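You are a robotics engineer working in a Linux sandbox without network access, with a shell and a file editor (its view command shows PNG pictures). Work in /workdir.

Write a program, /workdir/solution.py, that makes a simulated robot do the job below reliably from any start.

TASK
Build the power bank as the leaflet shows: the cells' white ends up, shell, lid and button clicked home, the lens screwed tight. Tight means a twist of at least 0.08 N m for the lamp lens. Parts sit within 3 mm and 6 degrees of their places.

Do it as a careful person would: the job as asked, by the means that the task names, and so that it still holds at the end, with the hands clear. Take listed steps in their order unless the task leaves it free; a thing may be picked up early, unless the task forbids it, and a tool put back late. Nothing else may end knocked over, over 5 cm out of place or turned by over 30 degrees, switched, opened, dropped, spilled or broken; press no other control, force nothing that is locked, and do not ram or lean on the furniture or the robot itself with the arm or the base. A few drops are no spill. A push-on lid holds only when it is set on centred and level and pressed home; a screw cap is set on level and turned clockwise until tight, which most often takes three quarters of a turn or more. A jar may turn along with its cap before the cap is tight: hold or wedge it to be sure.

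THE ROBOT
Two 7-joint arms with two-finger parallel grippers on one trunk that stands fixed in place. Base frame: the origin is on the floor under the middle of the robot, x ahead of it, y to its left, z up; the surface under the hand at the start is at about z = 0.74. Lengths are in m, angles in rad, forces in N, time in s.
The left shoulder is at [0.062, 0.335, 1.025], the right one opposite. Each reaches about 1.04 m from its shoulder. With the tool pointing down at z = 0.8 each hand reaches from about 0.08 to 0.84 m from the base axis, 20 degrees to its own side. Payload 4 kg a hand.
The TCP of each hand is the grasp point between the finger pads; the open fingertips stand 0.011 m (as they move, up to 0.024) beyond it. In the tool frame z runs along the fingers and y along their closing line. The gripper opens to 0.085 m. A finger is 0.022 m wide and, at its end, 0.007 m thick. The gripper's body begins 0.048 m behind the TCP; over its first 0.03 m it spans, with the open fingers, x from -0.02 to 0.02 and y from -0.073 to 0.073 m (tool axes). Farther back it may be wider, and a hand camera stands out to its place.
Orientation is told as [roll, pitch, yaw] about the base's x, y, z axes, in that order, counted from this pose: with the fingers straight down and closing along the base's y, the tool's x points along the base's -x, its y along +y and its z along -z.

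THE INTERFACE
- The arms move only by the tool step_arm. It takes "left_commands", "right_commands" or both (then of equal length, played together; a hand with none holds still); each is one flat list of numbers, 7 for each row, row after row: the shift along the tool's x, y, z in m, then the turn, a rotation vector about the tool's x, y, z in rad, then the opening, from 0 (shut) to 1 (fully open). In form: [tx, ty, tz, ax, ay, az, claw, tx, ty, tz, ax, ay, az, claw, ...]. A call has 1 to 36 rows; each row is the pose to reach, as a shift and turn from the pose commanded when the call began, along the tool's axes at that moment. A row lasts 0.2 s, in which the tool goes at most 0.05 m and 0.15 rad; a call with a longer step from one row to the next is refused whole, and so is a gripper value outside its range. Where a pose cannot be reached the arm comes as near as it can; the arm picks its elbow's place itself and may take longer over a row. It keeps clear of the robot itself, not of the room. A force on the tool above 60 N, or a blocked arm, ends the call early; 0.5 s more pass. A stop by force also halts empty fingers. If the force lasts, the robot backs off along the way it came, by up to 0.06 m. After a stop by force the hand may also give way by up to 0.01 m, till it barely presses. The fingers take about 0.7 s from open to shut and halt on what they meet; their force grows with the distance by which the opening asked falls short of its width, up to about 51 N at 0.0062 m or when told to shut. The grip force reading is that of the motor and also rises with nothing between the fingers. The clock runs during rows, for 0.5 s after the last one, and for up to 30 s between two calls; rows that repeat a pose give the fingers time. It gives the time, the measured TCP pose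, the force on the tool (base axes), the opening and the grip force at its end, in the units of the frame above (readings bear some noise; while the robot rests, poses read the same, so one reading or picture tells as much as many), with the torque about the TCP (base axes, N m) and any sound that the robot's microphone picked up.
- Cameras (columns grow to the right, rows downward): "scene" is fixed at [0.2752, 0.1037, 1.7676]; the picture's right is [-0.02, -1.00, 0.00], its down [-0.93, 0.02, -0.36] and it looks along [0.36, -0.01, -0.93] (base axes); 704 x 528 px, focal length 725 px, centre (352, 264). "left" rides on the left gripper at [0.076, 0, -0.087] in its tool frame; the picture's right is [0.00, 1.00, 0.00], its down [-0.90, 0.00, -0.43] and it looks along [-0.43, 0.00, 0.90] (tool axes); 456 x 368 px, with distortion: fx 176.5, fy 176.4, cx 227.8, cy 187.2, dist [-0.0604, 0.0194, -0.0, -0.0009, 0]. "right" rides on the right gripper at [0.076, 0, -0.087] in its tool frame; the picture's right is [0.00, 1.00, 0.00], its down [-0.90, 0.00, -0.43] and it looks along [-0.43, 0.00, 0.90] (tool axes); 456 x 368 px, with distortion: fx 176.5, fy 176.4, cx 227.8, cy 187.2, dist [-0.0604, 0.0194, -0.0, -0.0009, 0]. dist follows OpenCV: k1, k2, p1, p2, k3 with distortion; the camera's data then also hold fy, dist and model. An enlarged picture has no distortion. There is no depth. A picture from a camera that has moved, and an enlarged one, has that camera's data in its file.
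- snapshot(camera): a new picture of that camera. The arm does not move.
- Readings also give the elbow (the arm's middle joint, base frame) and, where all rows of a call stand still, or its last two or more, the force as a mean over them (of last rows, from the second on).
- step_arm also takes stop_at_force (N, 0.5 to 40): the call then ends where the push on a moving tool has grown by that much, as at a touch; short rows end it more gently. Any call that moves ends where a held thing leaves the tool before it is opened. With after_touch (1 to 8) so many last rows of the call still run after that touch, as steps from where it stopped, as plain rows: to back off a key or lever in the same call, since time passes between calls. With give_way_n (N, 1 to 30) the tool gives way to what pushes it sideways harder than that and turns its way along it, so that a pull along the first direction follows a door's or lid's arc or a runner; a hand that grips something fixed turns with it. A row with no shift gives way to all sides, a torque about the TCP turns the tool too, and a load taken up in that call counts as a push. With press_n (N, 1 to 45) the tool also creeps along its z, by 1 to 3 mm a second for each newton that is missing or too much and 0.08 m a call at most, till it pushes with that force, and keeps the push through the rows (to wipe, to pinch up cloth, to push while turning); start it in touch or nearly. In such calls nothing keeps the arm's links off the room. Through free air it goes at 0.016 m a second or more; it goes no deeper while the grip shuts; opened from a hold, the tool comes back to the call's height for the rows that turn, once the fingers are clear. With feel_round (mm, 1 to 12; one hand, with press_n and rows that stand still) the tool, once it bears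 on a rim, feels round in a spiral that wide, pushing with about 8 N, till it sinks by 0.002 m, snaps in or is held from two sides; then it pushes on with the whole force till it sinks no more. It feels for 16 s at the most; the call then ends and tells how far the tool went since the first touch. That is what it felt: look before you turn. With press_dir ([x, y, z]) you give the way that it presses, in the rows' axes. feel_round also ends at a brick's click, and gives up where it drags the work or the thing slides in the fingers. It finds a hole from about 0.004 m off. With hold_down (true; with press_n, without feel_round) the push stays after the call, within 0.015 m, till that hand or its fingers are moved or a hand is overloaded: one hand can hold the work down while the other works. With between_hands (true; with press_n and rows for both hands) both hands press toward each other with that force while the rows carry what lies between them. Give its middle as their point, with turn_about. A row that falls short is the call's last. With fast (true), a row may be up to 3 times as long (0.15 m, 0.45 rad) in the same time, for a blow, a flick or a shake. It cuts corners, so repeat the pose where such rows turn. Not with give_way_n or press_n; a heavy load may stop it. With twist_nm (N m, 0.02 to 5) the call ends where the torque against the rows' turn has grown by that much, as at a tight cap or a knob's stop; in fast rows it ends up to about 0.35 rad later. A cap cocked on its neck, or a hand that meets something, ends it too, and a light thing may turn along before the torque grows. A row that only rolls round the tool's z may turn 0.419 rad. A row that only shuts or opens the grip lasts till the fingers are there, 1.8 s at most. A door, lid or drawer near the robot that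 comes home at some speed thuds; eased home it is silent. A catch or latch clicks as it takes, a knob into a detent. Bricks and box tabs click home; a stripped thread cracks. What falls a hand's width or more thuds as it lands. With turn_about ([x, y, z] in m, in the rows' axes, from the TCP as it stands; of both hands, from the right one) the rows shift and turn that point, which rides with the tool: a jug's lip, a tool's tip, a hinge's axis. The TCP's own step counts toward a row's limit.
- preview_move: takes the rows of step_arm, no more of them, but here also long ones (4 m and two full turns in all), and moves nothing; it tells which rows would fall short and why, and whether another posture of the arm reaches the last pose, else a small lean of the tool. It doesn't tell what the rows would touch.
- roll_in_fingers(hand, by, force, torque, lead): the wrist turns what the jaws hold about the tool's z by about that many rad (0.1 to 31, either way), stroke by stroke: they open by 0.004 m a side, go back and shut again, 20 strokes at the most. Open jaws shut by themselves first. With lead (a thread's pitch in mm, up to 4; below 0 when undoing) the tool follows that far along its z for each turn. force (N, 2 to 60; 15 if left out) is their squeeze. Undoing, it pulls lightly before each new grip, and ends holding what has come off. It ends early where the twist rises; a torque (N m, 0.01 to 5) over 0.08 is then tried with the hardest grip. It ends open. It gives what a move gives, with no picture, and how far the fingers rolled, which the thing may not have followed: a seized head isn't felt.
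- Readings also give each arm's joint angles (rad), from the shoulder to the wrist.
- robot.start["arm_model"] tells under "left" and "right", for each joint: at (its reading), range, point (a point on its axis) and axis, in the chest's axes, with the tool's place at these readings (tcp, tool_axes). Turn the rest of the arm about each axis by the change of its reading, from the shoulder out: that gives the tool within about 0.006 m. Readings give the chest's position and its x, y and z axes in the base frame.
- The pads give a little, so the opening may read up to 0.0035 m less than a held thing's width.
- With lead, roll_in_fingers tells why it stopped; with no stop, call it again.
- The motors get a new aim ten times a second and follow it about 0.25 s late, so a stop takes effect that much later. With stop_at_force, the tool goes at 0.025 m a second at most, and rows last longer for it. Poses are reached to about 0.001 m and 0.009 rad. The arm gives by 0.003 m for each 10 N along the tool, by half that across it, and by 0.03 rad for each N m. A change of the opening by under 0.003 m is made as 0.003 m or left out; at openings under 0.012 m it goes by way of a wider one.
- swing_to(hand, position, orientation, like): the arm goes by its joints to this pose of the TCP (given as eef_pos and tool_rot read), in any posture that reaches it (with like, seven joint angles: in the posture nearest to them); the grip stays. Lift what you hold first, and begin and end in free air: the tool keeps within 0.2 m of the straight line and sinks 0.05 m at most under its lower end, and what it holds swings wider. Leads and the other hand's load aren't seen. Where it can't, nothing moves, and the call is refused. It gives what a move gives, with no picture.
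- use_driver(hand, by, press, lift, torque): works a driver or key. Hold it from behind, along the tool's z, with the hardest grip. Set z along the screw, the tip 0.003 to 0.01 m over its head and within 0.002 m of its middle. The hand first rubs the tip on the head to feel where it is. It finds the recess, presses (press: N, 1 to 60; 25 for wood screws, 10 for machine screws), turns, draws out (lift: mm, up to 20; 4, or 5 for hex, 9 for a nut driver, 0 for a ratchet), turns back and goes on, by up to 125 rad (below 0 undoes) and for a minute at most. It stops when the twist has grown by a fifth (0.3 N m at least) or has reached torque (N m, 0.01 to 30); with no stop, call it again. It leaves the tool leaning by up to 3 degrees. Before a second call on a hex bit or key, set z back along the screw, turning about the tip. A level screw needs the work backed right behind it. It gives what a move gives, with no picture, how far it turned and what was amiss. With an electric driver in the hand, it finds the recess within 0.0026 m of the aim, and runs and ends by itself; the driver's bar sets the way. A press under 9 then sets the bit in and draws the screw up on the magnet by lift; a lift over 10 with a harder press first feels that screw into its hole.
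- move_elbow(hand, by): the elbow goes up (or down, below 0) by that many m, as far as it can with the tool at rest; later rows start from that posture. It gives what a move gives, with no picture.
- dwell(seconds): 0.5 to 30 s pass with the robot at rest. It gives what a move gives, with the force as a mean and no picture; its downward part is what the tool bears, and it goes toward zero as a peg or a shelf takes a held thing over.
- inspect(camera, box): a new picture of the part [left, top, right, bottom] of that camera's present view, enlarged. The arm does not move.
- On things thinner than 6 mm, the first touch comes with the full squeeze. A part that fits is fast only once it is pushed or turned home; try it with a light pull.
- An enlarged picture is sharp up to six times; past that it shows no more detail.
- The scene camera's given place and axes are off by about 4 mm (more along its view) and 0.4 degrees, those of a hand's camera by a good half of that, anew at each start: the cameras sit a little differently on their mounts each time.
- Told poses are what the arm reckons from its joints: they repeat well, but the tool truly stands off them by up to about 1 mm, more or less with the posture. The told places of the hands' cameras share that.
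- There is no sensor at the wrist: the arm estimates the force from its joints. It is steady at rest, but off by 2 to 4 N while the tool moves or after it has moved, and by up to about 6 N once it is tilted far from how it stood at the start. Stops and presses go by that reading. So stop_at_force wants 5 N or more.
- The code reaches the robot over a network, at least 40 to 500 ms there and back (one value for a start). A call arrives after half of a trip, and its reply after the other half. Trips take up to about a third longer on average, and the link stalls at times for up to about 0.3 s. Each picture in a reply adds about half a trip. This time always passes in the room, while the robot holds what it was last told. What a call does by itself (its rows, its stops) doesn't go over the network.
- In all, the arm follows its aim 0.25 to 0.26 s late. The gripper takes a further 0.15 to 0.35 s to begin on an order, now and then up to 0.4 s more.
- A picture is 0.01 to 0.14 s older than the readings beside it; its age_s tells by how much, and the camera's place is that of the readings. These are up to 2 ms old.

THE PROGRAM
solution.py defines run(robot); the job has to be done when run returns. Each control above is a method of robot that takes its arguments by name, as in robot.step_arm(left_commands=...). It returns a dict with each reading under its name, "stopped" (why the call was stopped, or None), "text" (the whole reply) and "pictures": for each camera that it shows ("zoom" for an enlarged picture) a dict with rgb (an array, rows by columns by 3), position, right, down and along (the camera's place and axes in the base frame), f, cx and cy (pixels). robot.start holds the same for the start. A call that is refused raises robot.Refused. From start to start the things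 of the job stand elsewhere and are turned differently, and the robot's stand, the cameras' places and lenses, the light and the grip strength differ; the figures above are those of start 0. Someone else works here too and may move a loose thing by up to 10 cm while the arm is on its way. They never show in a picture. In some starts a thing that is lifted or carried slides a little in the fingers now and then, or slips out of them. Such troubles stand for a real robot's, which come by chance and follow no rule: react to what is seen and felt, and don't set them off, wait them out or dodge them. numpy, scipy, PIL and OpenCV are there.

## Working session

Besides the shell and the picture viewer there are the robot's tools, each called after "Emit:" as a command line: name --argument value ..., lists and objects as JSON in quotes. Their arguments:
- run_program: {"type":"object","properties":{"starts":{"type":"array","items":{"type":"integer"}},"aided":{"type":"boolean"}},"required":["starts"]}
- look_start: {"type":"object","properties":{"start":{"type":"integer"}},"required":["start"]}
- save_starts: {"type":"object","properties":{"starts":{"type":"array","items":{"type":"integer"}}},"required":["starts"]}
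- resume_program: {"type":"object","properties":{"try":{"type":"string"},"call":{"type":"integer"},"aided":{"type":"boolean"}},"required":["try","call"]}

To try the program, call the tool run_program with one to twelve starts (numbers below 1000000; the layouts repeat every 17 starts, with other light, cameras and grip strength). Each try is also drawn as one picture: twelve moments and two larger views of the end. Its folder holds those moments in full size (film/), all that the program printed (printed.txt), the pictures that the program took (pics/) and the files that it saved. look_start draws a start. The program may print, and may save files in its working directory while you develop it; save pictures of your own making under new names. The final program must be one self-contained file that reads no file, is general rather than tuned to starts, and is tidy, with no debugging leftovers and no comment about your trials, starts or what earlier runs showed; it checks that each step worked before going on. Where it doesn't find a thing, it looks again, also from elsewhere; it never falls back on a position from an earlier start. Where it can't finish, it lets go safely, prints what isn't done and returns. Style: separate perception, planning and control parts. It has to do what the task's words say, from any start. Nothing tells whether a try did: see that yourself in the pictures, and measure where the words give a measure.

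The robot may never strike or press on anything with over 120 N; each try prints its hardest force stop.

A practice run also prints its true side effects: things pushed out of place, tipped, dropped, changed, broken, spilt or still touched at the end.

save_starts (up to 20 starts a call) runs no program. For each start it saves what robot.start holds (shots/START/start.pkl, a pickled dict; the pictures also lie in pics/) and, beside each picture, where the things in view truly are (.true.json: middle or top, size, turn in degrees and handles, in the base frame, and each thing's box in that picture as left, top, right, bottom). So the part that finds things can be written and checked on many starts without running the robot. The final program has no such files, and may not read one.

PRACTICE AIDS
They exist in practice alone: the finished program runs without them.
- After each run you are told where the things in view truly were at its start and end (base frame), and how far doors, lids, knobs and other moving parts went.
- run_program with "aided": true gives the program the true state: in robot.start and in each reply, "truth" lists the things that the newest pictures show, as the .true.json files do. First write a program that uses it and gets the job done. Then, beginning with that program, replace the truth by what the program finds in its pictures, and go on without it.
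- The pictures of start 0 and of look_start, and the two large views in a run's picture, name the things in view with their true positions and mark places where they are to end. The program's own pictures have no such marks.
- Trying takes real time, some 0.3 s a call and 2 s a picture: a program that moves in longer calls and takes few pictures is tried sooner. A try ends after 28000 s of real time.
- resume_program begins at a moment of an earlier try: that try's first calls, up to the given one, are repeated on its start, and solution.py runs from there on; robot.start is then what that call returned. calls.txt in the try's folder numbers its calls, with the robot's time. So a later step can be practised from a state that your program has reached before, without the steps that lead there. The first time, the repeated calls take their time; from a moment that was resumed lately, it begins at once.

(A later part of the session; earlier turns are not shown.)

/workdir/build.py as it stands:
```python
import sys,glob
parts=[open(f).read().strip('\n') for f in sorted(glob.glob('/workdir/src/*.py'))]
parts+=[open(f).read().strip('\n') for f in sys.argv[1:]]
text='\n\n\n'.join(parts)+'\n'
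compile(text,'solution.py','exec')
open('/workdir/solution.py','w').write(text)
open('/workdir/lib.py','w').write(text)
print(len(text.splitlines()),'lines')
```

```bash
cd /workdir && cat tmp/l1.txt tmp/l2.txt | cut -c1-300; cat dev/t_sim.py; python3 build.py && cmp solution.py lib.py; awk 'length>120' solution.py | wc -l; grep -n "truth\|pickle\|open(" solution.py | head
```

```text
[0, 2, 4, 6, 8, 10, 12, 14, 16]
0 12 17 | 0 12 17 | 0 12 17 | 0 12 17 | 0 12 17 | 0 12 17 | 0 12 17 | 0 12 17 | 
2 12 20 | 2 12 19 | 2 12 18 | 2 12 20 | 2 12 18 | 2 12 19 | 2 12 20 | 2 12 19 | 
4 12 18 tip button | 4 12 18 tip button | 4 12 19 tip button | 4 12 19 tip button | 4 12 19 tip button | 4 12 18 tip button | [1, 3, 5, 7, 9, 11, 13, 15]
1 12 18 | 1 12 19 | 1 12 18 | 1 12 18 | 1 12 18 | 1 12 18 | 1 12 18 | 1 12 18 | 
3 12 18 | 3 12 18 | 3 12 18 | 3 12 17 | 3 12 17 | 3 12 17 | 3 12 18 | 3 12 17 | 
5 12 18 | 5 12 18 | 5 12 18 | 5 12 18 | 5 12 17 | 5 12 18 | 5 12 17 | 5 12 18 | 
7 12 17 | 7 12 17 | 
import sys; sys.path.insert(0,'/workdir/dev')
from off import *
import off,os
rng=np.random.default_rng(int(sys.argv[1])); N=int(sys.argv[2])
runs=sorted(os.path.basename(r) for r in glob.glob('/workdir/runs/0[23][0679]_*') if os.path.exists(r+'/rec.pkl') and int(os.path.basename(r)[:3]) in (26,27,29,30))
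worlds={}
for run in runs:
    lay=int(run.split('start')[1])%17
    if lay in worlds or lay%2!=int(sys.argv[1])%2: continue
    sw=[n for n,r in rec(run).items() if r['tag']=='sweep' and sum(k not in ('holder',"board's stand") for k,_ in r['parts'])==12 and r['parts'][-1][0] in ('holder',"board's stand") and r['parts'][-2][0]!='cell' or r['tag']=='sweep' and len(r['parts'])==14 and r['parts'][12][0]=='holder']
    if sw: worlds[lay]=world(run,sw[0])
    off._RC.clear()
print(sorted(worlds),flush=True)
for lay,(b0,pl0) in sorted(worlds.items()):
  for trial in range(N):
    b=copy.copy(b0); b.built=b0.built[:1]; b.loose=[]
    for p in b0.loose:
        m=p.middle; R=turn(rng.normal(0,1)*DEG*Z); b.loose.append(Part(p.kind,make_pose(m-R@m+np.r_[rng.normal(0,1,2),0]*MM,R)@p.pose,True))
    ks={s:copy.copy(k) for s,k in pl0.kinematics.items()}; d=np.r_[rng.uniform(-6,6,2),0]*MM
    for k in ks.values(): k.shoulder=k.shoulder+d
    P=Planner(b,ks); log=[]; legs=0
    for seat in STEPS:
        goal=seat.on(b.built_in(seat.base).pose)
        for n in range(9):
            parts=[p for p in b.loose if p.kind is seat.kind]; l=P.next_leg(parts,seat); legs+=1
            if not l: log.append('!!NO PLAN %s %s'%(seat.kind.name,[p.middle for p in parts])); b.built.append(Part(seat.kind,goal)); b.loose=[p for p in b.loose if p not in parts[:1]]; break
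            if l.ending=='seating': b.loose.remove(l.part); b.built.append(Part(seat.kind,goal)); break
            if l.ending=='tipping': log.append('tip '+l.part.kind.name)
            l.part.pose=l.goal
        else: log.append('!!LOOP '+seat.kind.name); b.built.append(Part(seat.kind,goal)); b.loose=[p for p in b.loose if p not in parts[:1]]
    print(lay,len(b0.loose),legs,*log,end=' | ',flush=True)
  print()
2244 lines
0
```

```bash
cd /workdir && cp solution.py tmp/solution_plain_049.py && rm -rf tmp/src_049 && cp -r src tmp/src_049
```

```text
(no output)
```

Emit:
run_program --starts '[172,173,174,175,176,177,178,179,180,181,182,183]'

```text
start 172: the program ran to its end; ended at 1459 s after 625 calls; force stops 0; side effects: none; picture: runs/049_start172/film.png
truly, at the start (base frame, m): lithium cell middle [0.428, 0.212, 0.749], turned -91.0 degrees; lithium cell middle [0.51, -0.149, 0.778], turned 161.0 degrees; lithium cell middle [0.484, 0.054, 0.778], turned 152.0 degrees; lithium cell middle [0.75, 0.042, 0.778], turned 120.0 degrees; lithium cell middle [0.621, 0.121, 0.778], turned -26.0 degrees; lithium cell middle [0.632, 0.228, 0.778], turned -99.0 degrees; contact cover middle [0.707, -0.049, 0.755], turned -39.0 degrees; charging board middle [0.685, -0.23, 0.759], turned -90.0 degrees; power bank shell middle [0.611, -0.283, 0.774], turned 96.0 degrees; power bank lid middle [0.629, -0.403, 0.756], turned -37.0 degrees; power button middle [0.48, -0.301, 0.753], turned 157.0 degrees; lamp lens middle [0.531, -0.078, 0.755], turned 40.0 degrees; cell holder middle [0.595, -0.07, 0.756], turned -90.0 degrees; green work mat middle [0.61, -0.07, 0.747], turned -90.0 degrees; power bank leaflet middle [0.877, -0.14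, 0.873], turned -90.0 degrees
truly, at the end (base frame, m): lithium cell middle [0.584, -0.045, 0.783], turned 86.0 degrees; lithium cell middle [0.607, -0.07, 0.783], turned 163.0 degrees; lithium cell middle [0.584, -0.069, 0.783], turned 106.0 degrees; lithium cell middle [0.607, -0.046, 0.783], turned 57.0 degrees; lithium cell middle [0.607, -0.093, 0.783], turned 4.0 degrees; lithium cell middle [0.584, -0.093, 0.783], turned -32.0 degrees; contact cover middle [0.595, -0.07, 0.818], turned 90.0 degrees; charging board middle [0.595, -0.069, 0.825], turned -90.0 degrees; power bank shell middle [0.595, -0.069, 0.795], turned 90.0 degrees; power bank lid middle [0.595, -0.069, 0.838], turned -90.0 degrees; power button middle [0.595, -0.096, 0.844], turned 180.0 degrees; lamp lens middle [0.595, -0.046, 0.852], turned 67.0 degrees; mini computer middle [0.492, 0.547, 0.774], turned -90.0 degrees; white plug middle [0.377, 0.519, 0.751], turned -90.0 degrees; white plug middle [0.377, 0.611, 0.751], turned -90.0 degrees; white lead middle [0.284, 0.565, 0.749]
cell: the fingers did not get hold of the cell
cover: stopped in row 5 (right hand): the held thing left the tool; the commanded pose is now the measured one
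board: stopped in row 6 (left hand): the held thing left the tool; the commanded pose is now the measured one
shell: stopped in row 5 (left hand): the held thing left the tool; the commanded pose is now the measured one

start 173: the program ran to its end; ended at 945 s after 421 calls; force stops 0; side effects: none; picture: runs/049_start173/film.png
truly, at the start (base frame, m): lithium cell middle [0.463, 0.356, 0.778], turned -161.0 degrees; lithium cell middle [0.53, 0.448, 0.778], turned -130.0 degrees; lithium cell middle [0.532, 0.191, 0.778], turned -20.0 degrees; lithium cell middle [0.706, 0.095, 0.778], turned -45.0 degrees; lithium cell middle [0.667, 0.251, 0.778], turned 96.0 degrees; lithium cell middle [0.706, 0.383, 0.778], turned 11.0 degrees; contact cover middle [0.732, 0.274, 0.755], turned 83.0 degrees; charging board middle [0.685, -0.03, 0.759], turned -90.0 degrees; power bank shell middle [0.565, -0.08, 0.774], turned 135.0 degrees; power bank lid middle [0.719, -0.167, 0.756], turned -166.0 degrees; power button middle [0.45, -0.138, 0.749], turned -113.0 degrees; lamp lens middle [0.606, -0.211, 0.752], turned 45.0 degrees; cell holder middle [0.595, 0.13, 0.756], turned -90.0 degrees; green work mat middle [0.61, 0.13, 0.747], turned -90.0 degrees; mini computer middle [0.492, 0.747, 0.774], turned -90.0 degrees; white plug middle [0.377, 0.719, 0.751], turned -90.0 degrees
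truly, at the end (base frame, m): lithium cell middle [0.607, 0.106, 0.783], turned 110.0 degrees; lithium cell middle [0.584, 0.106, 0.783], turned -101.0 degrees; lithium cell middle [0.584, 0.154, 0.783], turned -51.0 degrees; lithium cell middle [0.584, 0.13, 0.783], turned -31.0 degrees; lithium cell middle [0.606, 0.13, 0.783], turned 83.0 degrees; lithium cell middle [0.607, 0.153, 0.783], turned -78.0 degrees; contact cover middle [0.595, 0.13, 0.818], turned -91.0 degrees; charging board middle [0.595, 0.13, 0.825], turned -91.0 degrees; power bank shell middle [0.595, 0.13, 0.795], turned -91.0 degrees; power bank lid middle [0.595, 0.13, 0.838], turned -91.0 degrees; power button middle [0.595, 0.103, 0.844], turned -1.0 degrees; lamp lens middle [0.595, 0.153, 0.852], turned 31.0 degrees; mini computer middle [0.492, 0.747, 0.774], turned -90.0 degrees; white plug middle [0.377, 0.719, 0.751], turned -90.0 degrees; white lead middle [0.283, 0.765, 0.749]
cover: the fingers did not get hold of the cover

start 174: the program ran to its end; ended at 1193 s after 564 calls; force stops 0; side effects: none; picture: runs/049_start174/film.png
truly, at the start (base frame, m): lithium cell middle [0.546, -0.153, 0.778], turned 162.0 degrees; lithium cell middle [0.576, 0.231, 0.778], turned 134.0 degrees; lithium cell middle [0.576, 0.016, 0.778], turned -45.0 degrees; lithium cell middle [0.719, -0.105, 0.778], turned 100.0 degrees; lithium cell middle [0.684, 0.09, 0.778], turned 14.0 degrees; lithium cell middle [0.666, 0.266, 0.778], turned 144.0 degrees; contact cover middle [0.753, 0.06, 0.755], turned 167.0 degrees; charging board middle [0.735, -0.18, 0.759], turned -90.0 degrees; power bank shell middle [0.624, -0.134, 0.774], turned -82.0 degrees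; power bank lid middle [0.731, -0.346, 0.756], turned -118.0 degrees; power button middle [0.542, -0.366, 0.747], turned -167.0 degrees; lamp lens middle [0.582, -0.317, 0.755], turned 116.0 degrees; cell holder middle [0.645, -0.02, 0.756], turned -90.0 degrees; green work mat middle [0.66, -0.02, 0.747], turned -90.0 degrees
truly, at the end (base frame, m): lithium cell middle [0.658, -0.019, 0.783], turned 178.0 degrees; lithium cell middle [0.657, 0.004, 0.783], turned 58.0 degrees; lithium cell middle [0.658, -0.044, 0.783], turned 15.0 degrees; lithium cell middle [0.635, -0.02, 0.783], turned 31.0 degrees; lithium cell middle [0.635, 0.004, 0.783], turned 114.0 degrees; contact cover middle [0.646, -0.02, 0.818], turned -90.0 degrees; charging board middle [0.646, -0.02, 0.825], turned -90.0 degrees; power bank shell middle [0.646, -0.019, 0.795], turned 90.0 degrees; power bank lid middle [0.646, -0.019, 0.838], turned -90.0 degrees; power button middle [0.646, -0.046, 0.844], turned 90.0 degrees; lamp lens middle [0.646, 0.004, 0.852], turned 149.0 degrees; white plug middle [0.427, 0.569, 0.751], turned -90.0 degrees; mini computer middle [0.542, 0.597, 0.774], turned -90.0 degrees; white lead middle [0.333, 0.615, 0.749]; brown work mat middle [0.43, 0.825, 0.747], turned -90.0 degrees
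cell: stopped in row 9 (left hand): the held thing left the tool; the commanded pose is now the measured one
lid: stopped in row 13 (right hand): the held thing left the tool; the commanded pose is now the measured one
button: stopped in row 19 (right hand): the held thing left the tool; the commanded pose is now the measured one

start 175: the program ran to its end; ended at 1112 s after 555 calls; force stops 0; side effects: none; picture: runs/049_start175/film.png
truly, at the start (base frame, m): lithium cell middle [0.502, 0.219, 0.778], turned 95.0 degrees; lithium cell middle [0.428, 0.482, 0.749], turned 83.0 degrees; lithium cell middle [0.47, 0.344, 0.778], turned -174.0 degrees; lithium cell middle [0.752, -0.026, 0.778], turned -47.0 degrees; lithium cell middle [0.632, 0.039, 0.778], turned 99.0 degrees; lithium cell middle [0.716, 0.386, 0.778], turned 79.0 degrees; contact cover middle [0.718, 0.159, 0.755], turned 121.0 degrees; charging board middle [0.685, -0.03, 0.759], turned -90.0 degrees; power bank shell middle [0.565, -0.035, 0.783], turned -94.0 degrees; power bank lid middle [0.74, -0.173, 0.756], turned -172.0 degrees; power button middle [0.507, -0.106, 0.753], turned 71.0 degrees; lamp lens middle [0.496, 0.076, 0.755], turned 90.0 degrees; cell holder middle [0.595, 0.13, 0.756], turned -90.0 degrees; green work mat middle [0.61, 0.13, 0.747], turned -90.0 degrees; power bank leaflet middle [0.875, 0.13, 0.873], turned -90.0 degrees
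truly, at the end (base frame, m): lithium cell middle [0.608, 0.153, 0.783], turned 13.0 degrees; lithium cell middle [0.585, 0.153, 0.783], turned 32.0 degrees; lithium cell middle [0.584, 0.129, 0.783], turned -171.0 degrees; lithium cell middle [0.584, 0.106, 0.783], turned 29.0 degrees; lithium cell middle [0.607, 0.129, 0.783], turned 112.0 degrees; lithium cell middle [0.607, 0.106, 0.783], turned -11.0 degrees; contact cover middle [0.596, 0.13, 0.818], turned 90.0 degrees; charging board middle [0.596, 0.13, 0.825], turned -90.0 degrees; power bank shell middle [0.596, 0.13, 0.795], turned -90.0 degrees; power bank lid middle [0.596, 0.13, 0.838], turned -90.0 degrees; power button middle [0.595, 0.103, 0.844], turned 90.0 degrees; lamp lens middle [0.596, 0.153, 0.852], turned 91.0 degrees; mini computer middle [0.492, 0.747, 0.774], turned -90.0 degrees
cell: the fingers did not get hold of the cell
cell: the fingers did not get hold of the cell
cell: stopped in row 4 (left hand): the held thing left the tool; the commanded pose is now the measured one
cover: the fingers met something on their way to the cover

start 176: the program ran to its end; ended at 979 s after 477 calls; force stops 0; side effects: none; picture: runs/049_start176/film.png
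truly, at the start (base frame, m): lithium cell middle [0.547, -0.056, 0.778], turned 27.0 degrees; lithium cell middle [0.562, 0.448, 0.749], turned 4.0 degrees; lithium cell middle [0.527, 0.248, 0.778], turned 72.0 degrees; lithium cell middle [0.712, 0.001, 0.778], turned 148.0 degrees; lithium cell middle [0.673, 0.237, 0.778], turned 149.0 degrees; lithium cell middle [0.626, 0.349, 0.778], turned -25.0 degrees; contact cover middle [0.753, 0.27, 0.755], turned 99.0 degrees; charging board middle [0.735, -0.08, 0.759], turned -90.0 degrees; power bank shell middle [0.635, -0.044, 0.774], turned -157.0 degrees; power bank lid middle [0.79, -0.257, 0.755], turned 160.0 degrees; power button middle [0.529, -0.205, 0.753], turned 35.0 degrees; lamp lens middle [0.679, -0.226, 0.755], turned 148.0 degrees; cell holder middle [0.645, 0.08, 0.756], turned -90.0 degrees; green work mat middle [0.66, 0.08, 0.747], turned -90.0 degrees
truly, at the end (base frame, m): lithium cell middle [0.634, 0.079, 0.783], turned 57.0 degrees; lithium cell middle [0.634, 0.103, 0.783], turned -131.0 degrees; lithium cell middle [0.657, 0.055, 0.783], turned -4.0 degrees; lithium cell middle [0.657, 0.079, 0.783], turned 133.0 degrees; lithium cell middle [0.657, 0.103, 0.783], turned -115.0 degrees; contact cover middle [0.646, 0.079, 0.818], turned 90.0 degrees; charging board middle [0.645, 0.079, 0.825], turned -90.0 degrees; power bank shell middle [0.646, 0.079, 0.795], turned 90.0 degrees; power bank lid middle [0.646, 0.079, 0.838], turned -90.0 degrees; power button middle [0.646, 0.052, 0.844], turned 90.0 degrees; lamp lens middle [0.646, 0.102, 0.852], turned 180.0 degrees; white plug middle [0.427, 0.669, 0.751], turned -90.0 degrees; mini computer middle [0.542, 0.697, 0.774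], turned -90.0 degrees; white lead middle [0.334, 0.715, 0.749]

start 177: the program ran to its end; ended at 1027 s after 494 calls; force stops 0; side effects: none; picture: runs/049_start177/film.png
truly, at the start (base frame, m): lithium cell middle [0.558, 0.18, 0.778], turned -74.0 degrees; lithium cell middle [0.516, 0.259, 0.778], turned 58.0 degrees; lithium cell middle [0.561, 0.07, 0.778], turned 37.0 degrees; lithium cell middle [0.71, 0.027, 0.778], turned 155.0 degrees; lithium cell middle [0.681, 0.145, 0.778], turned -104.0 degrees; lithium cell middle [0.709, 0.219, 0.778], turned 55.0 degrees; contact cover middle [0.784, 0.125, 0.755], turned -94.0 degrees; charging board middle [0.735, -0.18, 0.759], turned -90.0 degrees; power bank shell middle [0.619, -0.126, 0.774], turned 109.0 degrees; power bank lid middle [0.514, -0.178, 0.756], turned 155.0 degrees; power button middle [0.47, -0.326, 0.747], turned 111.0 degrees; lamp lens middle [0.78, -0.316, 0.755], turned -166.0 degrees; cell holder middle [0.645, -0.02, 0.756], turned -90.0 degrees; green work mat middle [0.66, -0.02, 0.747], turned -90.0 degrees
truly, at the end (base frame, m): lithium cell middle [0.657, -0.044, 0.783], turned -28.0 degrees; lithium cell middle [0.634, -0.02, 0.783], turned 71.0 degrees; lithium cell middle [0.634, 0.004, 0.783], turned 147.0 degrees; lithium cell middle [0.634, -0.043, 0.783], turned 171.0 degrees; lithium cell middle [0.657, -0.02, 0.783], turned -117.0 degrees; lithium cell middle [0.657, 0.004, 0.783], turned -19.0 degrees; contact cover middle [0.646, -0.019, 0.818], turned -90.0 degrees; charging board middle [0.645, -0.02, 0.825], turned -89.0 degrees; power bank shell middle [0.645, -0.019, 0.795], turned 90.0 degrees; power bank lid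 middle [0.645, -0.019, 0.838], turned -90.0 degrees; power button middle [0.645, -0.046, 0.844], turned 90.0 degrees; lamp lens middle [0.645, 0.004, 0.852], turned -134.0 degrees; white plug middle [0.427, 0.569, 0.751], turned -90.0 degrees; mini computer middle [0.542, 0.597, 0.774], turned -90.0 degrees; white plug middle [0.427, 0.661, 0.751], turned -90.0 degrees; white lead middle [0.333, 0.615, 0.749]
cell: the fingers did not get hold of the cell

start 178: the program ran to its end; ended at 1179 s after 566 calls; force stops 0; side effects: none; picture: runs/049_start178/film.png
truly, at the start (base frame, m): lithium cell middle [0.589, 0.117, 0.778], turned -76.0 degrees; lithium cell middle [0.523, 0.359, 0.778], turned -168.0 degrees; lithium cell middle [0.555, 0.406, 0.778], turned 92.0 degrees; lithium cell middle [0.665, 0.199, 0.778], turned -54.0 degrees; lithium cell middle [0.741, 0.016, 0.778], turned 128.0 degrees; lithium cell middle [0.599, 0.334, 0.778], turned 47.0 degrees; contact cover middle [0.772, 0.179, 0.755], turned 117.0 degrees; charging board middle [0.735, -0.08, 0.759], turned -90.0 degrees; power bank shell middle [0.631, -0.023, 0.774], turned -28.0 degrees; power bank lid middle [0.722, -0.239, 0.756], turned -66.0 degrees; power button middle [0.454, -0.135, 0.747], turned 164.0 degrees; lamp lens middle [0.797, -0.221, 0.755], turned -41.0 degrees; cell holder middle [0.645, 0.08, 0.756], turned -90.0 degrees; green work mat middle [0.66, 0.08, 0.747], turned -90.0 degrees
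truly, at the end (base frame, m): lithium cell middle [0.658, 0.104, 0.783], turned -149.0 degrees; lithium cell middle [0.635, 0.08, 0.783], turned -167.0 degrees; lithium cell middle [0.658, 0.056, 0.783], turned 0.0 degrees; lithium cell middle [0.657, 0.08, 0.783], turned -68.0 degrees; lithium cell middle [0.634, 0.104, 0.783], turned 9.0 degrees; contact cover middle [0.646, 0.08, 0.818], turned 90.0 degrees; charging board middle [0.646, 0.08, 0.825], turned -90.0 degrees; power bank shell middle [0.646, 0.08, 0.795], turned -90.0 degrees; power bank lid middle [0.646, 0.08, 0.838], turned -90.0 degrees; power button middle [0.646, 0.053, 0.844], turned -89.0 degrees; lamp lens middle [0.646, 0.103, 0.852], turned 65.0 degrees; white plug middle [0.427, 0.669, 0.751], turned -90.0 degrees; mini computer middle [0.542, 0.697, 0.774], turned -90.0 degrees; white lead middle [0.333, 0.715, 0.749]; white plug middle [0.427, 0.761, 0.751], turned -90.0 degrees
cell: stopped in row 7 (left hand): the held thing left the tool; the commanded pose is now the measured one
cell: the fingers did not get hold of the cell
shell: stopped in row 4 (right hand): the held thing left the tool; the commanded pose is now the measured one

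start 179: the program ran to its end; ended at 1306 s after 541 calls; force stops 0; side effects: none; picture: runs/049_start179/film.png
truly, at the start (base frame, m): lithium cell middle [0.483, 0.202, 0.778], turned -15.0 degrees; lithium cell middle [0.524, 0.38, 0.778], turned 31.0 degrees; lithium cell middle [0.526, 0.131, 0.778], turned -171.0 degrees; lithium cell middle [0.627, 0.23, 0.778], turned 70.0 degrees; lithium cell middle [0.582, 0.218, 0.778], turned -170.0 degrees; lithium cell middle [0.706, 0.345, 0.778], turned 105.0 degrees; contact cover middle [0.677, 0.114, 0.755], turned 86.0 degrees; charging board middle [0.685, -0.08, 0.759], turned -90.0 degrees; power bank shell middle [0.598, -0.061, 0.774], turned 36.0 degrees; power bank lid middle [0.655, -0.229, 0.756], turned 46.0 degrees; power button middle [0.38, -0.132, 0.747], turned 79.0 degrees; lamp lens middle [0.499, -0.099, 0.755], turned 135.0 degrees; cell holder middle [0.595, 0.08, 0.756], turned -90.0 degrees; green work mat middle [0.61, 0.08, 0.747], turned -90.0 degrees
truly, at the end (base frame, m): lithium cell middle [0.584, 0.08, 0.783], turned -1.0 degrees; lithium cell middle [0.584, 0.056, 0.783], turned 67.0 degrees; lithium cell middle [0.607, 0.103, 0.783], turned 128.0 degrees; lithium cell middle [0.584, 0.103, 0.783], turned -102.0 degrees; lithium cell middle [0.607, 0.08, 0.783], turned 175.0 degrees; lithium cell middle [0.608, 0.056, 0.783], turned 15.0 degrees; contact cover middle [0.596, 0.079, 0.818], turned -90.0 degrees; charging board middle [0.596, 0.079, 0.825], turned -90.0 degrees; power bank shell middle [0.596, 0.08, 0.795], turned -90.0 degrees; power bank lid middle [0.596, 0.08, 0.838], turned -90.0 degrees; power button middle [0.596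, 0.053, 0.844], turned 90.0 degrees; lamp lens middle [0.596, 0.103, 0.852], turned 151.0 degrees; mini computer middle [0.492, 0.697, 0.774], turned -90.0 degrees; white plug middle [0.377, 0.669, 0.751], turned -90.0 degrees; white plug middle [0.377, 0.761, 0.751], turned -90.0 degrees; white lead middle [0.284, 0.715, 0.749]
cell: stopped in row 7 (left hand): the held thing left the tool; the commanded pose is now the measured one
cell: stopped in row 12 (left hand): the held thing left the tool; the commanded pose is now the measured one
board: stopped in row 6 (right hand): the held thing left the tool; the commanded pose is now the measured one
board: the fingers did not get hold of the board
shell: stopped in row 6 (left hand): the held thing left the tool; the commanded pose is now the measured one

start 180: the program ran to its end; ended at 820 s after 399 calls; force stops 0; side effects: none; picture: runs/049_start180/film.png
truly, at the start (base frame, m): lithium cell middle [0.523, 0.015, 0.778], turned -88.0 degrees; lithium cell middle [0.5, 0.085, 0.778], turned -101.0 degrees; lithium cell middle [0.451, 0.196, 0.772], turned 30.0 degrees; lithium cell middle [0.704, -0.054, 0.778], turned 8.0 degrees; lithium cell middle [0.636, 0.098, 0.778], turned 3.0 degrees; lithium cell middle [0.563, 0.392, 0.749], turned -180.0 degrees; contact cover middle [0.694, 0.126, 0.755], turned 93.0 degrees; charging board middle [0.685, -0.13, 0.759], turned -90.0 degrees; power bank shell middle [0.598, -0.139, 0.774], turned -15.0 degrees; power bank lid middle [0.525, -0.057, 0.756], turned 179.0 degrees; power button middle [0.515, -0.267, 0.753], turned -95.0 degrees; lamp lens middle [0.5, -0.145, 0.755], turned -67.0 degrees; cell holder middle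 [0.595, 0.03, 0.756], turned -90.0 degrees; green work mat middle [0.61, 0.03, 0.747], turned -90.0 degrees
truly, at the end (base frame, m): lithium cell middle [0.607, 0.007, 0.783], turned -148.0 degrees; lithium cell middle [0.584, 0.031, 0.783], turned -71.0 degrees; lithium cell middle [0.607, 0.031, 0.783], turned 29.0 degrees; lithium cell middle [0.584, 0.007, 0.783], turned 23.0 degrees; lithium cell middle [0.607, 0.055, 0.783], turned -57.0 degrees; lithium cell middle [0.584, 0.055, 0.783], turned 42.0 degrees; contact cover middle [0.596, 0.031, 0.818], turned 90.0 degrees; charging board middle [0.595, 0.032, 0.825], turned -90.0 degrees; power bank shell middle [0.596, 0.031, 0.795], turned 90.0 degrees; power bank lid middle [0.596, 0.031, 0.838], turned -90.0 degrees; power button middle [0.596, 0.004, 0.844], turned -90.0 degrees; lamp lens middle [0.595, 0.054, 0.852], turned -50.0 degrees; mini computer middle [0.492, 0.647, 0.774], turned -90.0 degrees; white plug middle [0.377, 0.619, 0.751], turned -90.0 degrees; white lead middle [0.284, 0.665, 0.749]

start 181: the program ran to its end; ended at 1221 s after 567 calls; force stops 0; side effects: none; picture: runs/049_start181/film.png
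truly, at the start (base frame, m): lithium cell middle [0.472, -0.074, 0.749], turned -90.0 degrees; lithium cell middle [0.581, 0.109, 0.778], turned -83.0 degrees; lithium cell middle [0.553, 0.354, 0.778], turned 31.0 degrees; lithium cell middle [0.633, 0.147, 0.778], turned -73.0 degrees; lithium cell middle [0.748, 0.154, 0.778], turned -2.0 degrees; lithium cell middle [0.617, 0.302, 0.778], turned 170.0 degrees; contact cover middle [0.743, 0.29, 0.755], turned -68.0 degrees; charging board middle [0.735, -0.08, 0.759], turned -90.0 degrees; power bank shell middle [0.731, 0.034, 0.774], turned 85.0 degrees; power bank lid middle [0.788, -0.252, 0.755], turned 165.0 degrees; power button middle [0.494, -0.25, 0.747], turned 100.0 degrees; lamp lens middle [0.799, -0.18, 0.755], turned 145.0 degrees; cell holder middle [0.645, 0.08, 0.756], turned -90.0 degrees; green work mat middle [0.66, 0.08, 0.747], turned -90.0 degrees
truly, at the end (base frame, m): lithium cell middle [0.634, 0.104, 0.783], turned 63.0 degrees; lithium cell middle [0.657, 0.08, 0.783], turned -83.0 degrees; lithium cell middle [0.634, 0.056, 0.783], turned 76.0 degrees; lithium cell middle [0.634, 0.08, 0.783], turned -58.0 degrees; lithium cell middle [0.657, 0.056, 0.783], turned -48.0 degrees; lithium cell middle [0.657, 0.104, 0.783], turned 79.0 degrees; contact cover middle [0.646, 0.08, 0.818], turned -90.0 degrees; charging board middle [0.646, 0.08, 0.825], turned -90.0 degrees; power bank shell middle [0.645, 0.08, 0.795], turned 90.0 degrees; power bank lid middle [0.645, 0.08, 0.838], turned -90.0 degrees; power button middle [0.645, 0.053, 0.844], turned -90.0 degrees; lamp lens middle [0.645, 0.103, 0.852], turned -152.0 degrees; white plug middle [0.427, 0.669, 0.751],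 turned -90.0 degrees; mini computer middle [0.542, 0.697, 0.774], turned -90.0 degrees
cell: the fingers did not get hold of the cell

start 182: the program ran to its end; ended at 1031 s after 456 calls; force stops 0; side effects: none; picture: runs/049_start182/film.png
truly, at the start (base frame, m): lithium cell middle [0.541, -0.002, 0.778], turned -18.0 degrees; lithium cell middle [0.541, 0.282, 0.778], turned -13.0 degrees; lithium cell middle [0.554, 0.063, 0.778], turned 146.0 degrees; lithium cell middle [0.747, 0.134, 0.778], turned -54.0 degrees; lithium cell middle [0.8, -0.013, 0.778], turned -123.0 degrees; lithium cell middle [0.624, 0.351, 0.778], turned 83.0 degrees; contact cover middle [0.706, 0.265, 0.755], turned -65.0 degrees; charging board middle [0.735, -0.08, 0.759], turned -90.0 degrees; power bank shell middle [0.616, -0.044, 0.774], turned 36.0 degrees; power bank lid middle [0.764, -0.251, 0.756], turned -84.0 degrees; power button middle [0.483, -0.128, 0.747], turned 59.0 degrees; lamp lens middle [0.498, -0.07, 0.752], turned -42.0 degrees; cell holder middle [0.645, 0.08, 0.756], turned -90.0 degrees; green work mat middle [0.66, 0.08, 0.747], turned -90.0 degrees
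truly, at the end (base frame, m): lithium cell middle [0.635, 0.079, 0.783], turned 10.0 degrees; lithium cell middle [0.657, 0.055, 0.783], turned -104.0 degrees; lithium cell middle [0.657, 0.08, 0.783], turned 143.0 degrees; lithium cell middle [0.657, 0.104, 0.783], turned -144.0 degrees; lithium cell middle [0.634, 0.103, 0.783], turned 177.0 degrees; lithium cell middle [0.635, 0.056, 0.783], turned 127.0 degrees; contact cover middle [0.646, 0.079, 0.818], turned -90.0 degrees; power bank shell middle [0.646, 0.08, 0.795], turned -90.0 degrees; power bank lid middle [0.646, 0.08, 0.838], turned -90.0 degrees; power button middle [0.646, 0.053, 0.844], turned 89.0 degrees; lamp lens middle [0.646, 0.103, 0.852], turned -45.0 degrees; white plug middle [0.427, 0.669, 0.751], turned -90.0 degrees; mini computer middle [0.542, 0.697, 0.774], turned -90.0 degrees; white lead middle [0.334, 0.715, 0.749]; white plug middle [0.427, 0.761, 0.751], turned -90.0 degrees

start 183: the program ran to its end; ended at 939 s after 457 calls; force stops 0; side effects: none; picture: runs/049_start183/film.png
truly, at the start (base frame, m): lithium cell middle [0.491, 0.112, 0.778], turned -79.0 degrees; lithium cell middle [0.487, 0.338, 0.778], turned -4.0 degrees; lithium cell middle [0.499, 0.282, 0.778], turned -32.0 degrees; lithium cell middle [0.739, -0.026, 0.778], turned -148.0 degrees; lithium cell middle [0.68, 0.131, 0.778], turned 11.0 degrees; lithium cell middle [0.646, 0.361, 0.778], turned -17.0 degrees; contact cover middle [0.629, 0.228, 0.755], turned 167.0 degrees; charging board middle [0.685, -0.08, 0.759], turned -90.0 degrees; power bank shell middle [0.565, -0.085, 0.783], turned -94.0 degrees; power bank lid middle [0.704, -0.23, 0.756], turned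 -98.0 degrees; power button middle [0.433, -0.196, 0.747], turned 24.0 degrees; lamp lens middle [0.582, -0.239, 0.755], turned 85.0 degrees; cell holder middle [0.595, 0.08, 0.756], turned -90.0 degrees; green work mat middle [0.61, 0.08, 0.747], turned -90.0 degrees
truly, at the end (base frame, m): lithium cell middle [0.607, 0.056, 0.783], turned -140.0 degrees; lithium cell middle [0.584, 0.081, 0.783], turned -10.0 degrees; lithium cell middle [0.608, 0.104, 0.783], turned -123.0 degrees; lithium cell middle [0.607, 0.08, 0.783], turned -3.0 degrees; contact cover middle [0.596, 0.08, 0.818], turned 90.0 degrees; charging board middle [0.596, 0.08, 0.825], turned -90.0 degrees; power bank shell middle [0.596, 0.08, 0.795], turned -90.0 degrees; power bank lid middle [0.596, 0.08, 0.838], turned -90.0 degrees; power button middle [0.596, 0.053, 0.844], turned 0.0 degrees; lamp lens middle [0.596, 0.103, 0.852], turned 120.0 degrees; mini computer middle [0.492, 0.697, 0.774], turned -90.0 degrees; white plug middle [0.377, 0.669, 0.751], turned -90.0 degrees; white lead middle [0.284, 0.715, 0.749]
cell: the fingers did not get hold of the cell
lens: the fingers did not get hold of the lens
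```

```bash
cd /workdir; cat tmp/inside.py; python3 tmp/inside.py '049_*' && cp tmp/a.png tmp/in049.png; python3 tmp/ends.py '049_*'; cat tmp/ends.py; cat tmp/l1.txt tmp/l2.txt | cut -c1-400
```

```text
# inside.py RUNGLOB : plain runs. For each, top-down rectified crops of the build: best "six white ends", best cover, best board
import sys,glob,json,os,re,pickle,numpy as np,cv2
from PIL import Image
def holder_xy(start):
    f=glob.glob('/workdir/shots/%d/pics/*scene.true.json'%(start%17))[0]
    t=json.load(open(f)); t=t if isinstance(t,list) else t.get('things',t)
    h=[x for x in t if 'holder' in x['name']][0]
    return np.array(h.get('centre') or h.get('middle'))[:2]
S=170;R=.055
def rect(png,xy,z):
    c=json.load(open(png[:-4]+'.json')); 
    g=(np.indices((S,S))+.5)/S*2*R-R
    P=np.stack([xy[0]-g[0],xy[1]-g[1],np.full((S,S),z)],-1)-c['position']
    d=P@c['along']; u=(P@c['right'])/d*c['f']+c['cx']-.5; v=(P@c['down'])/d*c['f']+c['cy']-.5
    if d.min()<.03 or c['f']/d.mean()<1500: return None
    im=np.array(Image.open(png).convert('RGB'))
    k=slice(S//2-50,S//2+50); j=slice(S//2-32,S//2+32)
    if u[j,k].min()<0 or v[j,k].min()<0 or u[j,k].max()>im.shape[1] or v[j,k].max()>im.shape[0]: return None
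    return cv2.remap(cv2.GaussianBlur(im,(0,0),.8),u.astype('f4'),v.astype('f4'),cv2.INTER_LINEAR)
def at(im,dx,dy,r=3):
    i=int(S/2-dx/R*S/2); j=int(S/2-dy/R*S/2); return im[i-r:i+r+1,j-r:j+r+1].reshape(-1,3).mean(0)
rows=[[],[]]
for run in sorted(glob.glob('/workdir/runs/'+sys.argv[1]),key=lambda r:int(r.split('start')[1])):
    start=int(run.split('start')[1]); xy=holder_xy(start); ims=[]
    for png in sorted(glob.glob(run+'/pics/*zoom.png'),key=lambda p:int(os.path.basename(p).split('_')[0])):
        im=rect(png,xy,.8155)
        if im is not None: ims.append((int(os.path.basename(png).split('_')[0]),im,png))
    white=[min(at(im,dx,dy).min() for dx in(-.0115,.0115) for dy in(-.024,0,.024)) for _,im,_ in ims]
    def purple(im):
        c=im[S//2-35:S//2+35,S//2-55:S//2+55].astype(int); return ((c[...,2]>c[...,1]+25)&(c[...,0]>c[...,1])).mean()
    def lit(im):
        c=im[S//2-35:S//2+35,S//2-55:S//2+55].astype(int); return ((c.min(-1)>150).mean())
    ks=[i for i,(_,im,_) in enumerate(ims) if purple(im)>.15 and .15<lit(im)<.5 and white[i]>90]
    k=ks[-1]
    def green(im): 
        c=np.array([at(im,dx,dy) for dx in(-.014,) for dy in(-.02,-.01,0,.01,.02)]); return (c[:,1]-np.maximum(c[:,0],c[:,2])).min()
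    later=[(n,rect(p,xy,.826)) for n,_,p in ims[k+1:]]; later=[(n,im) for n,im in later if im is not None]
    g=[green(im) for n,im in later]; b=[i for i,x in enumerate(g) if x>.6*max(g)]
    for row,(n,im) in zip(rows,[ims[k][:2],later[b[-1]]]):
        im=np.ascontiguousarray(im); t='%d:%d'%(start,n); cv2.putText(im,t,(3,14),0,.5,(0,0,0),3); cv2.putText(im,t,(3,14),0,.5,(255,255,0),1); row.append(im)
n=len(rows[0]); h=(n+1)//2; blank=np.zeros((S,S,3),'u1')
out=[np.hstack((r[a:a+h]+[blank])[:h]) for a in (0,h) for r in rows]
Image.fromarray(np.vstack(out)).save('/workdir/tmp/a.png')
# ends.py 'RUN_*' : crops of the finished build in the last film frame
import sys,glob,numpy as np,cv2
from PIL import Image
rs=sorted(glob.glob('/workdir/runs/'+sys.argv[1])); out=Image.new('RGB',(6*200,200*((len(rs)+5)//6)))
for k,r in enumerate(rs):
    im=np.array(Image.open(sorted(glob.glob(r+'/film/*.png'))[-1]).convert('RGB')); f=im.astype(float)
    green=cv2.morphologyEx(np.uint8((f[...,1]>1.2*f[...,0])&(f[...,1]>f[...,2])),cv2.MORPH_OPEN,np.ones((3,3)))
    n,l,st,c=cv2.connectedComponentsWithStats(green); b=1+st[1:,4].argmax()
    x,y=map(int,cv2.minAreaRect(np.argwhere(l==b)[:,::-1].astype(np.float32))[0]); h=im.shape[0]//9
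    t=np.array(Image.fromarray(im).crop((x-h,y-h-4,x+h,y+h-4)).resize((200,200),Image.LANCZOS)); s=r.split('start')[1]
    cv2.putText(t,s,(3,14),0,.5,(255,255,0),1); out.paste(Image.fromarray(t),(k%6*200,k//6*200))
out.save('/workdir/tmp/a.png')
[0, 2, 4, 6, 8, 10, 12, 14, 16]
0 12 17 | 0 12 17 | 0 12 17 | 0 12 17 | 0 12 17 | 0 12 17 | 0 12 17 | 0 12 17 | 
2 12 20 | 2 12 19 | 2 12 18 | 2 12 20 | 2 12 18 | 2 12 19 | 2 12 20 | 2 12 19 | 
4 12 18 tip button | 4 12 18 tip button | 4 12 19 tip button | 4 12 19 tip button | 4 12 19 tip button | 4 12 18 tip button | 4 12 19 tip button | 4 12 19 tip button | 
6 12 19 | 6 12 21 tip shell | 6 12 19 | 6 12 21 tip shell | 6 12 21 tip shell | 6 12 21 tip shell | 6 12 21 tip shell | 6 12 21 tip shell | 
8 12 21 | 8 12 21 | 8 12 21 | 8 12 21 | 8 12 21 | 8 12 21 | 8 12 21 | 8 12 21 | 
10 12 16 | 10 12 17 | 10 12 16 | 10 12 16 | 10 12 16 | 10 12 16 | 10 12 17 | 10 12 16 | 
12 12 20 tip lid | 12 12 18 | 12 12 20 tip lid | 12 12 20 tip lid | 12 12 19 | 12 12 18 | 12 12 18 | 12 12 19 tip lid | 
14 12 19 | 14 12 19 | 14 12 19 | 14 12 19 | 14 12 19 | 14 12 19 | 14 12 19 | 14 12 19 | 
16 12 14 | 16 12 14 | [1, 3, 5, 7, 9, 11, 13, 15]
1 12 18 | 1 12 19 | 1 12 18 | 1 12 18 | 1 12 18 | 1 12 18 | 1 12 18 | 1 12 18 | 
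3 12 18 | 3 12 18 | 3 12 18 | 3 12 17 | 3 12 17 | 3 12 17 | 3 12 18 | 3 12 17 | 
5 12 18 | 5 12 18 | 5 12 18 | 5 12 18 | 5 12 17 | 5 12 18 | 5 12 17 | 5 12 18 | 
7 12 17 | 7 12 17 | 7 12 17 | 7 12 17 | 7 12 17 | 7 12 17 | 7 12 17 | 7 12 17 | 
9 12 16 | 9 12 16 | 9 12 16 | 9 12 16 | 9 12 16 | 9 12 16 | 9 12 16 | 9 12 16 | 
11 12 22 | 11 12 23 | 11 12 23 | 11 12 22 | 11 12 23 | 11 12 23 | 11 12 23 | 11 12 23 | 
13 12 14 | 13 12 13 | 13 12 13 | 13 12 13 | 13 12 14 | 13 12 14 | 13 12 14 | 13 12 14 | 
15 12 13 | 15 12 13 | 15 12 13 | 15 12 13 | 15 12 13 | 15 12 13 | 15 12 13 | 15 12 13 | 
```

View /workdir/tmp/in049.png

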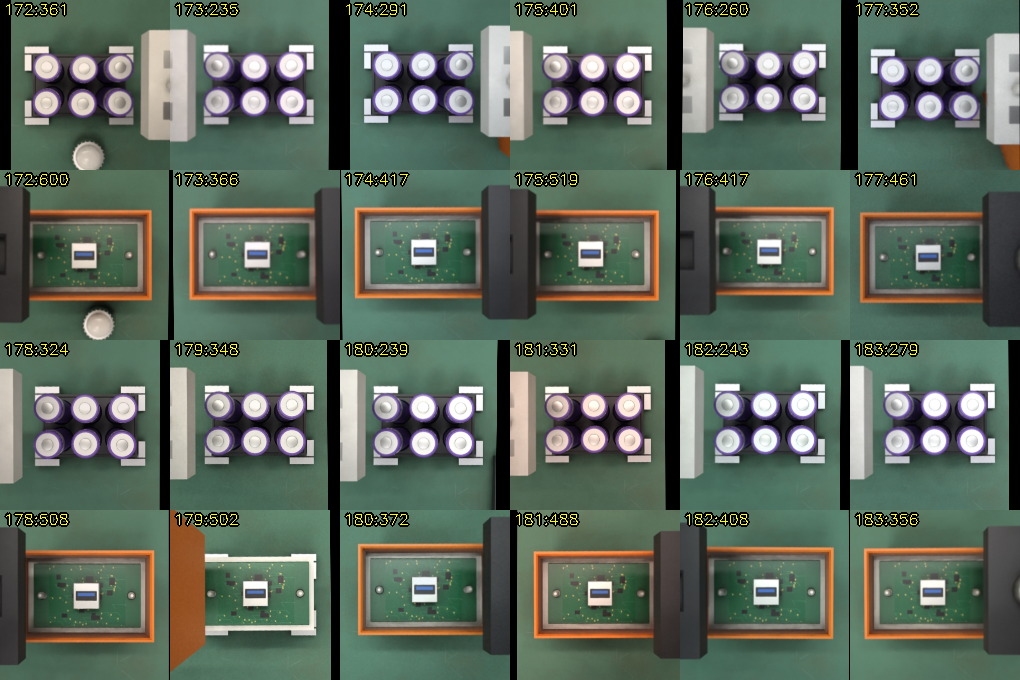

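View /workdir/tmp/a.png

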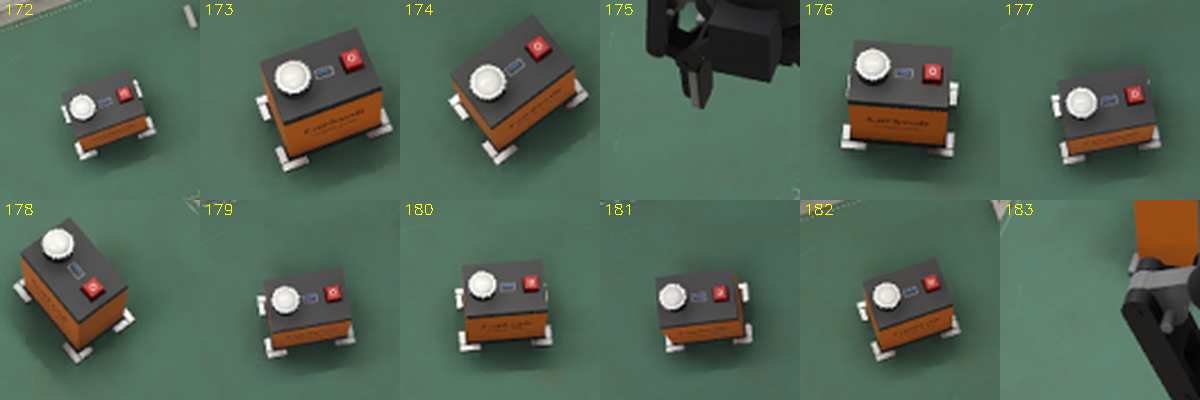

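View /workdir/runs/049_start175/film.png

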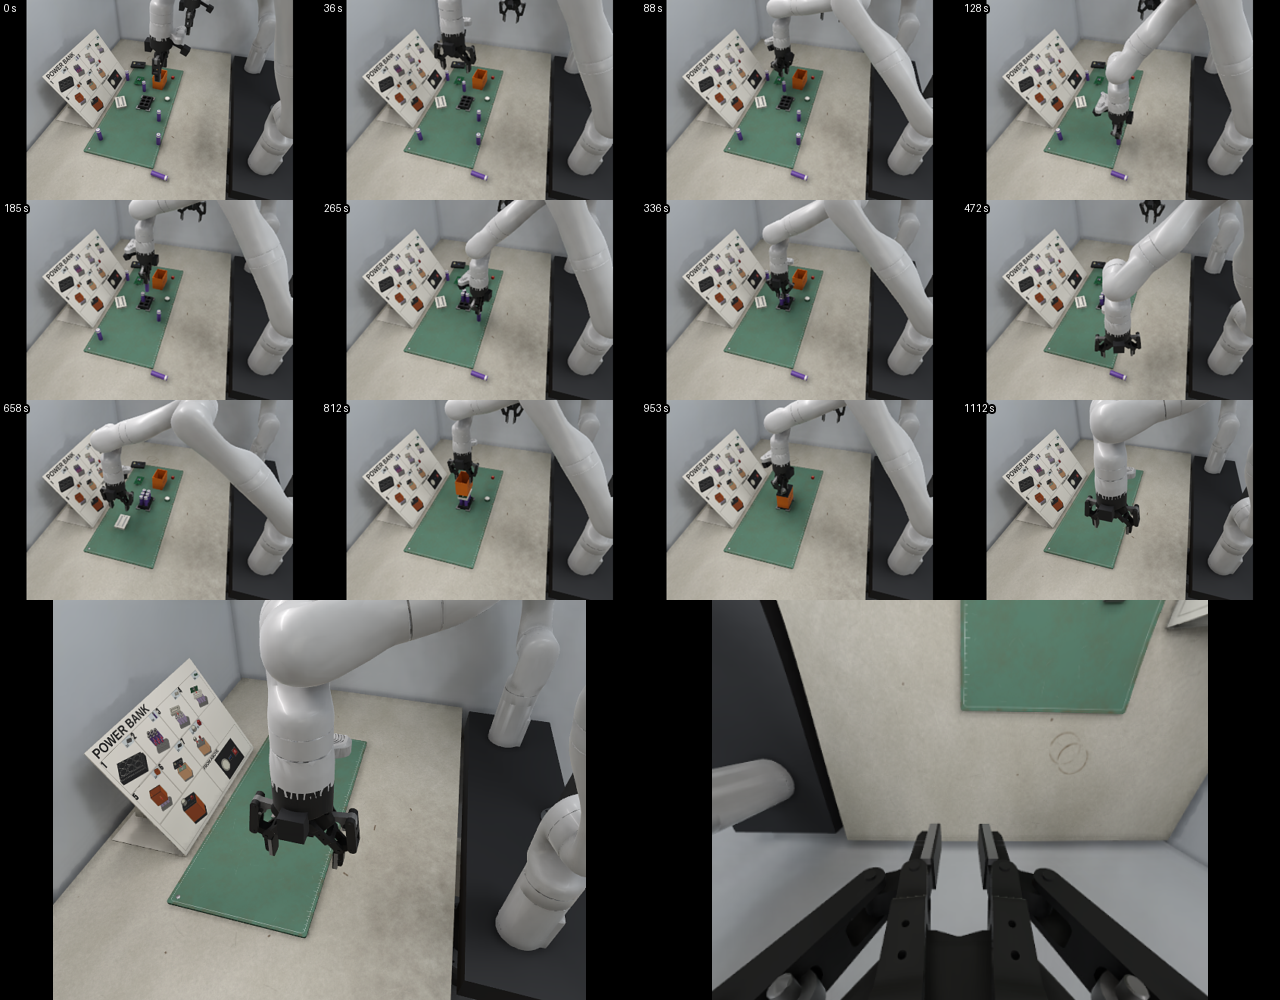

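View /workdir/runs/049_start183/film.png

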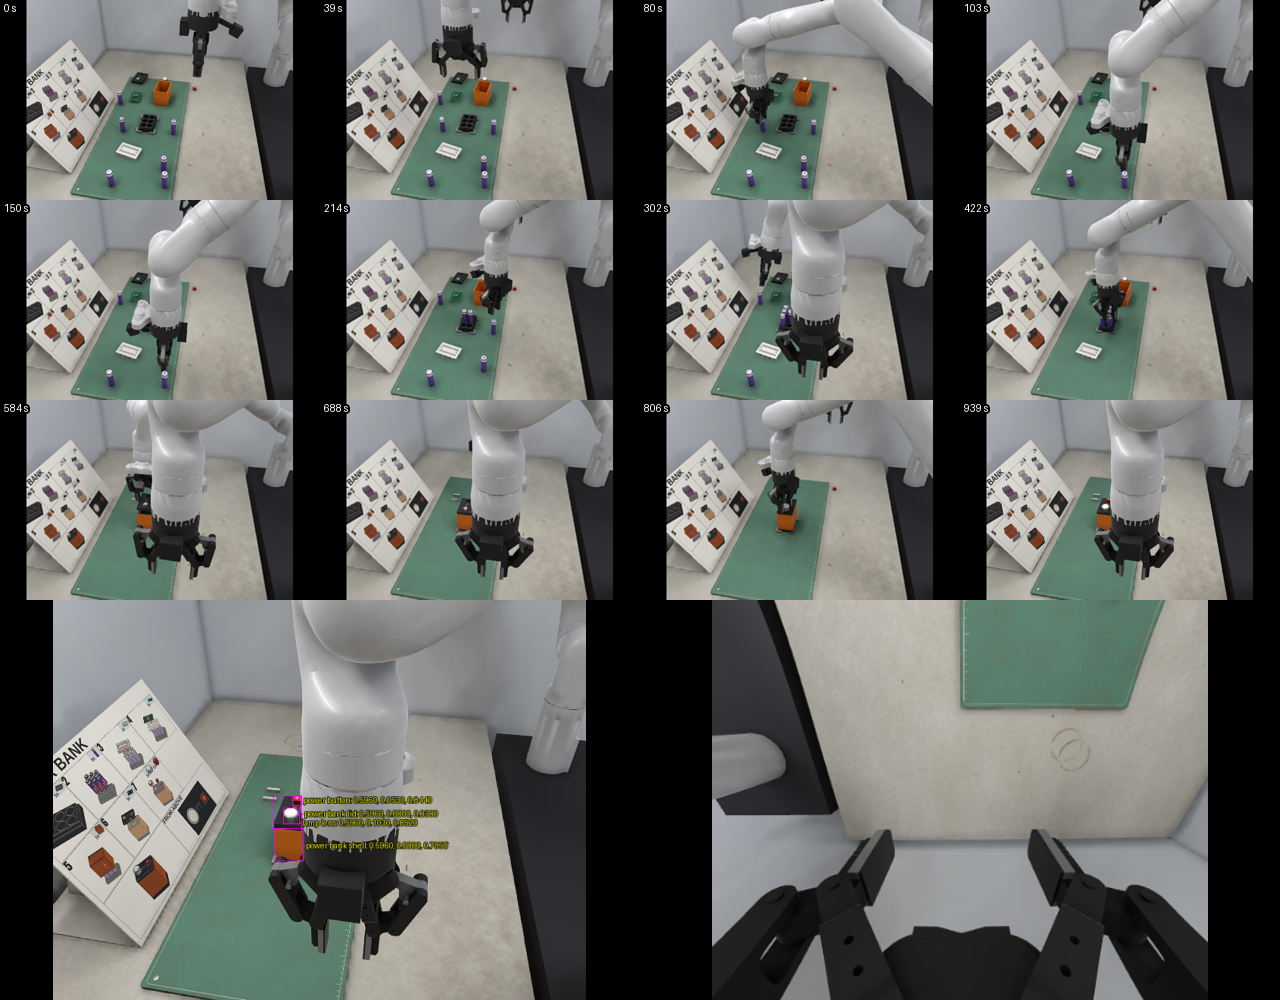

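```bash
cd /workdir && ls runs/049_start175 runs/049_start175/film; tail -n 12 runs/049_start175/calls.txt | cut -c1-250; for r in runs/049_*; do echo $r $(grep -c -i snap $r/calls.txt) $(grep -c -i roll_in $r/calls.txt) $(grep -c "Stopped" $r/printed.txt); done
```

```text
runs/049_start175:
calls.txt
film
film.png
pics
printed.txt
solution.py

runs/049_start175/film:
00_0s.png
01_36s.png
02_88s.png
03_128s.png
04_185s.png
05_265s.png
06_336s.png
07_472s.png
08_658s.png
09_812s.png
10_953s.png
11_1112s.png
544 1088.1 s step_arm
545 1088.2 s inspect
546 1089.7 s step_arm
547 1091.3 s step_arm
548 1092.7 s step_arm
549 1094.9 s step_arm
550 1097.1 s step_arm
551 1099.4 s step_arm
552 1101.4 s step_arm
553 1103.2 s step_arm
554 1105.0 s step_arm
555 1112.2 s swing_to
runs/049_start172 0 1 0
runs/049_start173 0 1 0
runs/049_start174 0 1 0
runs/049_start175 0 1 0
runs/049_start176 0 1 0
runs/049_start177 0 1 0
runs/049_start178 0 1 0
runs/049_start179 0 1 0
runs/049_start180 0 1 0
runs/049_start181 0 1 0
runs/049_start182 0 1 0
runs/049_start183 0 1 0
```

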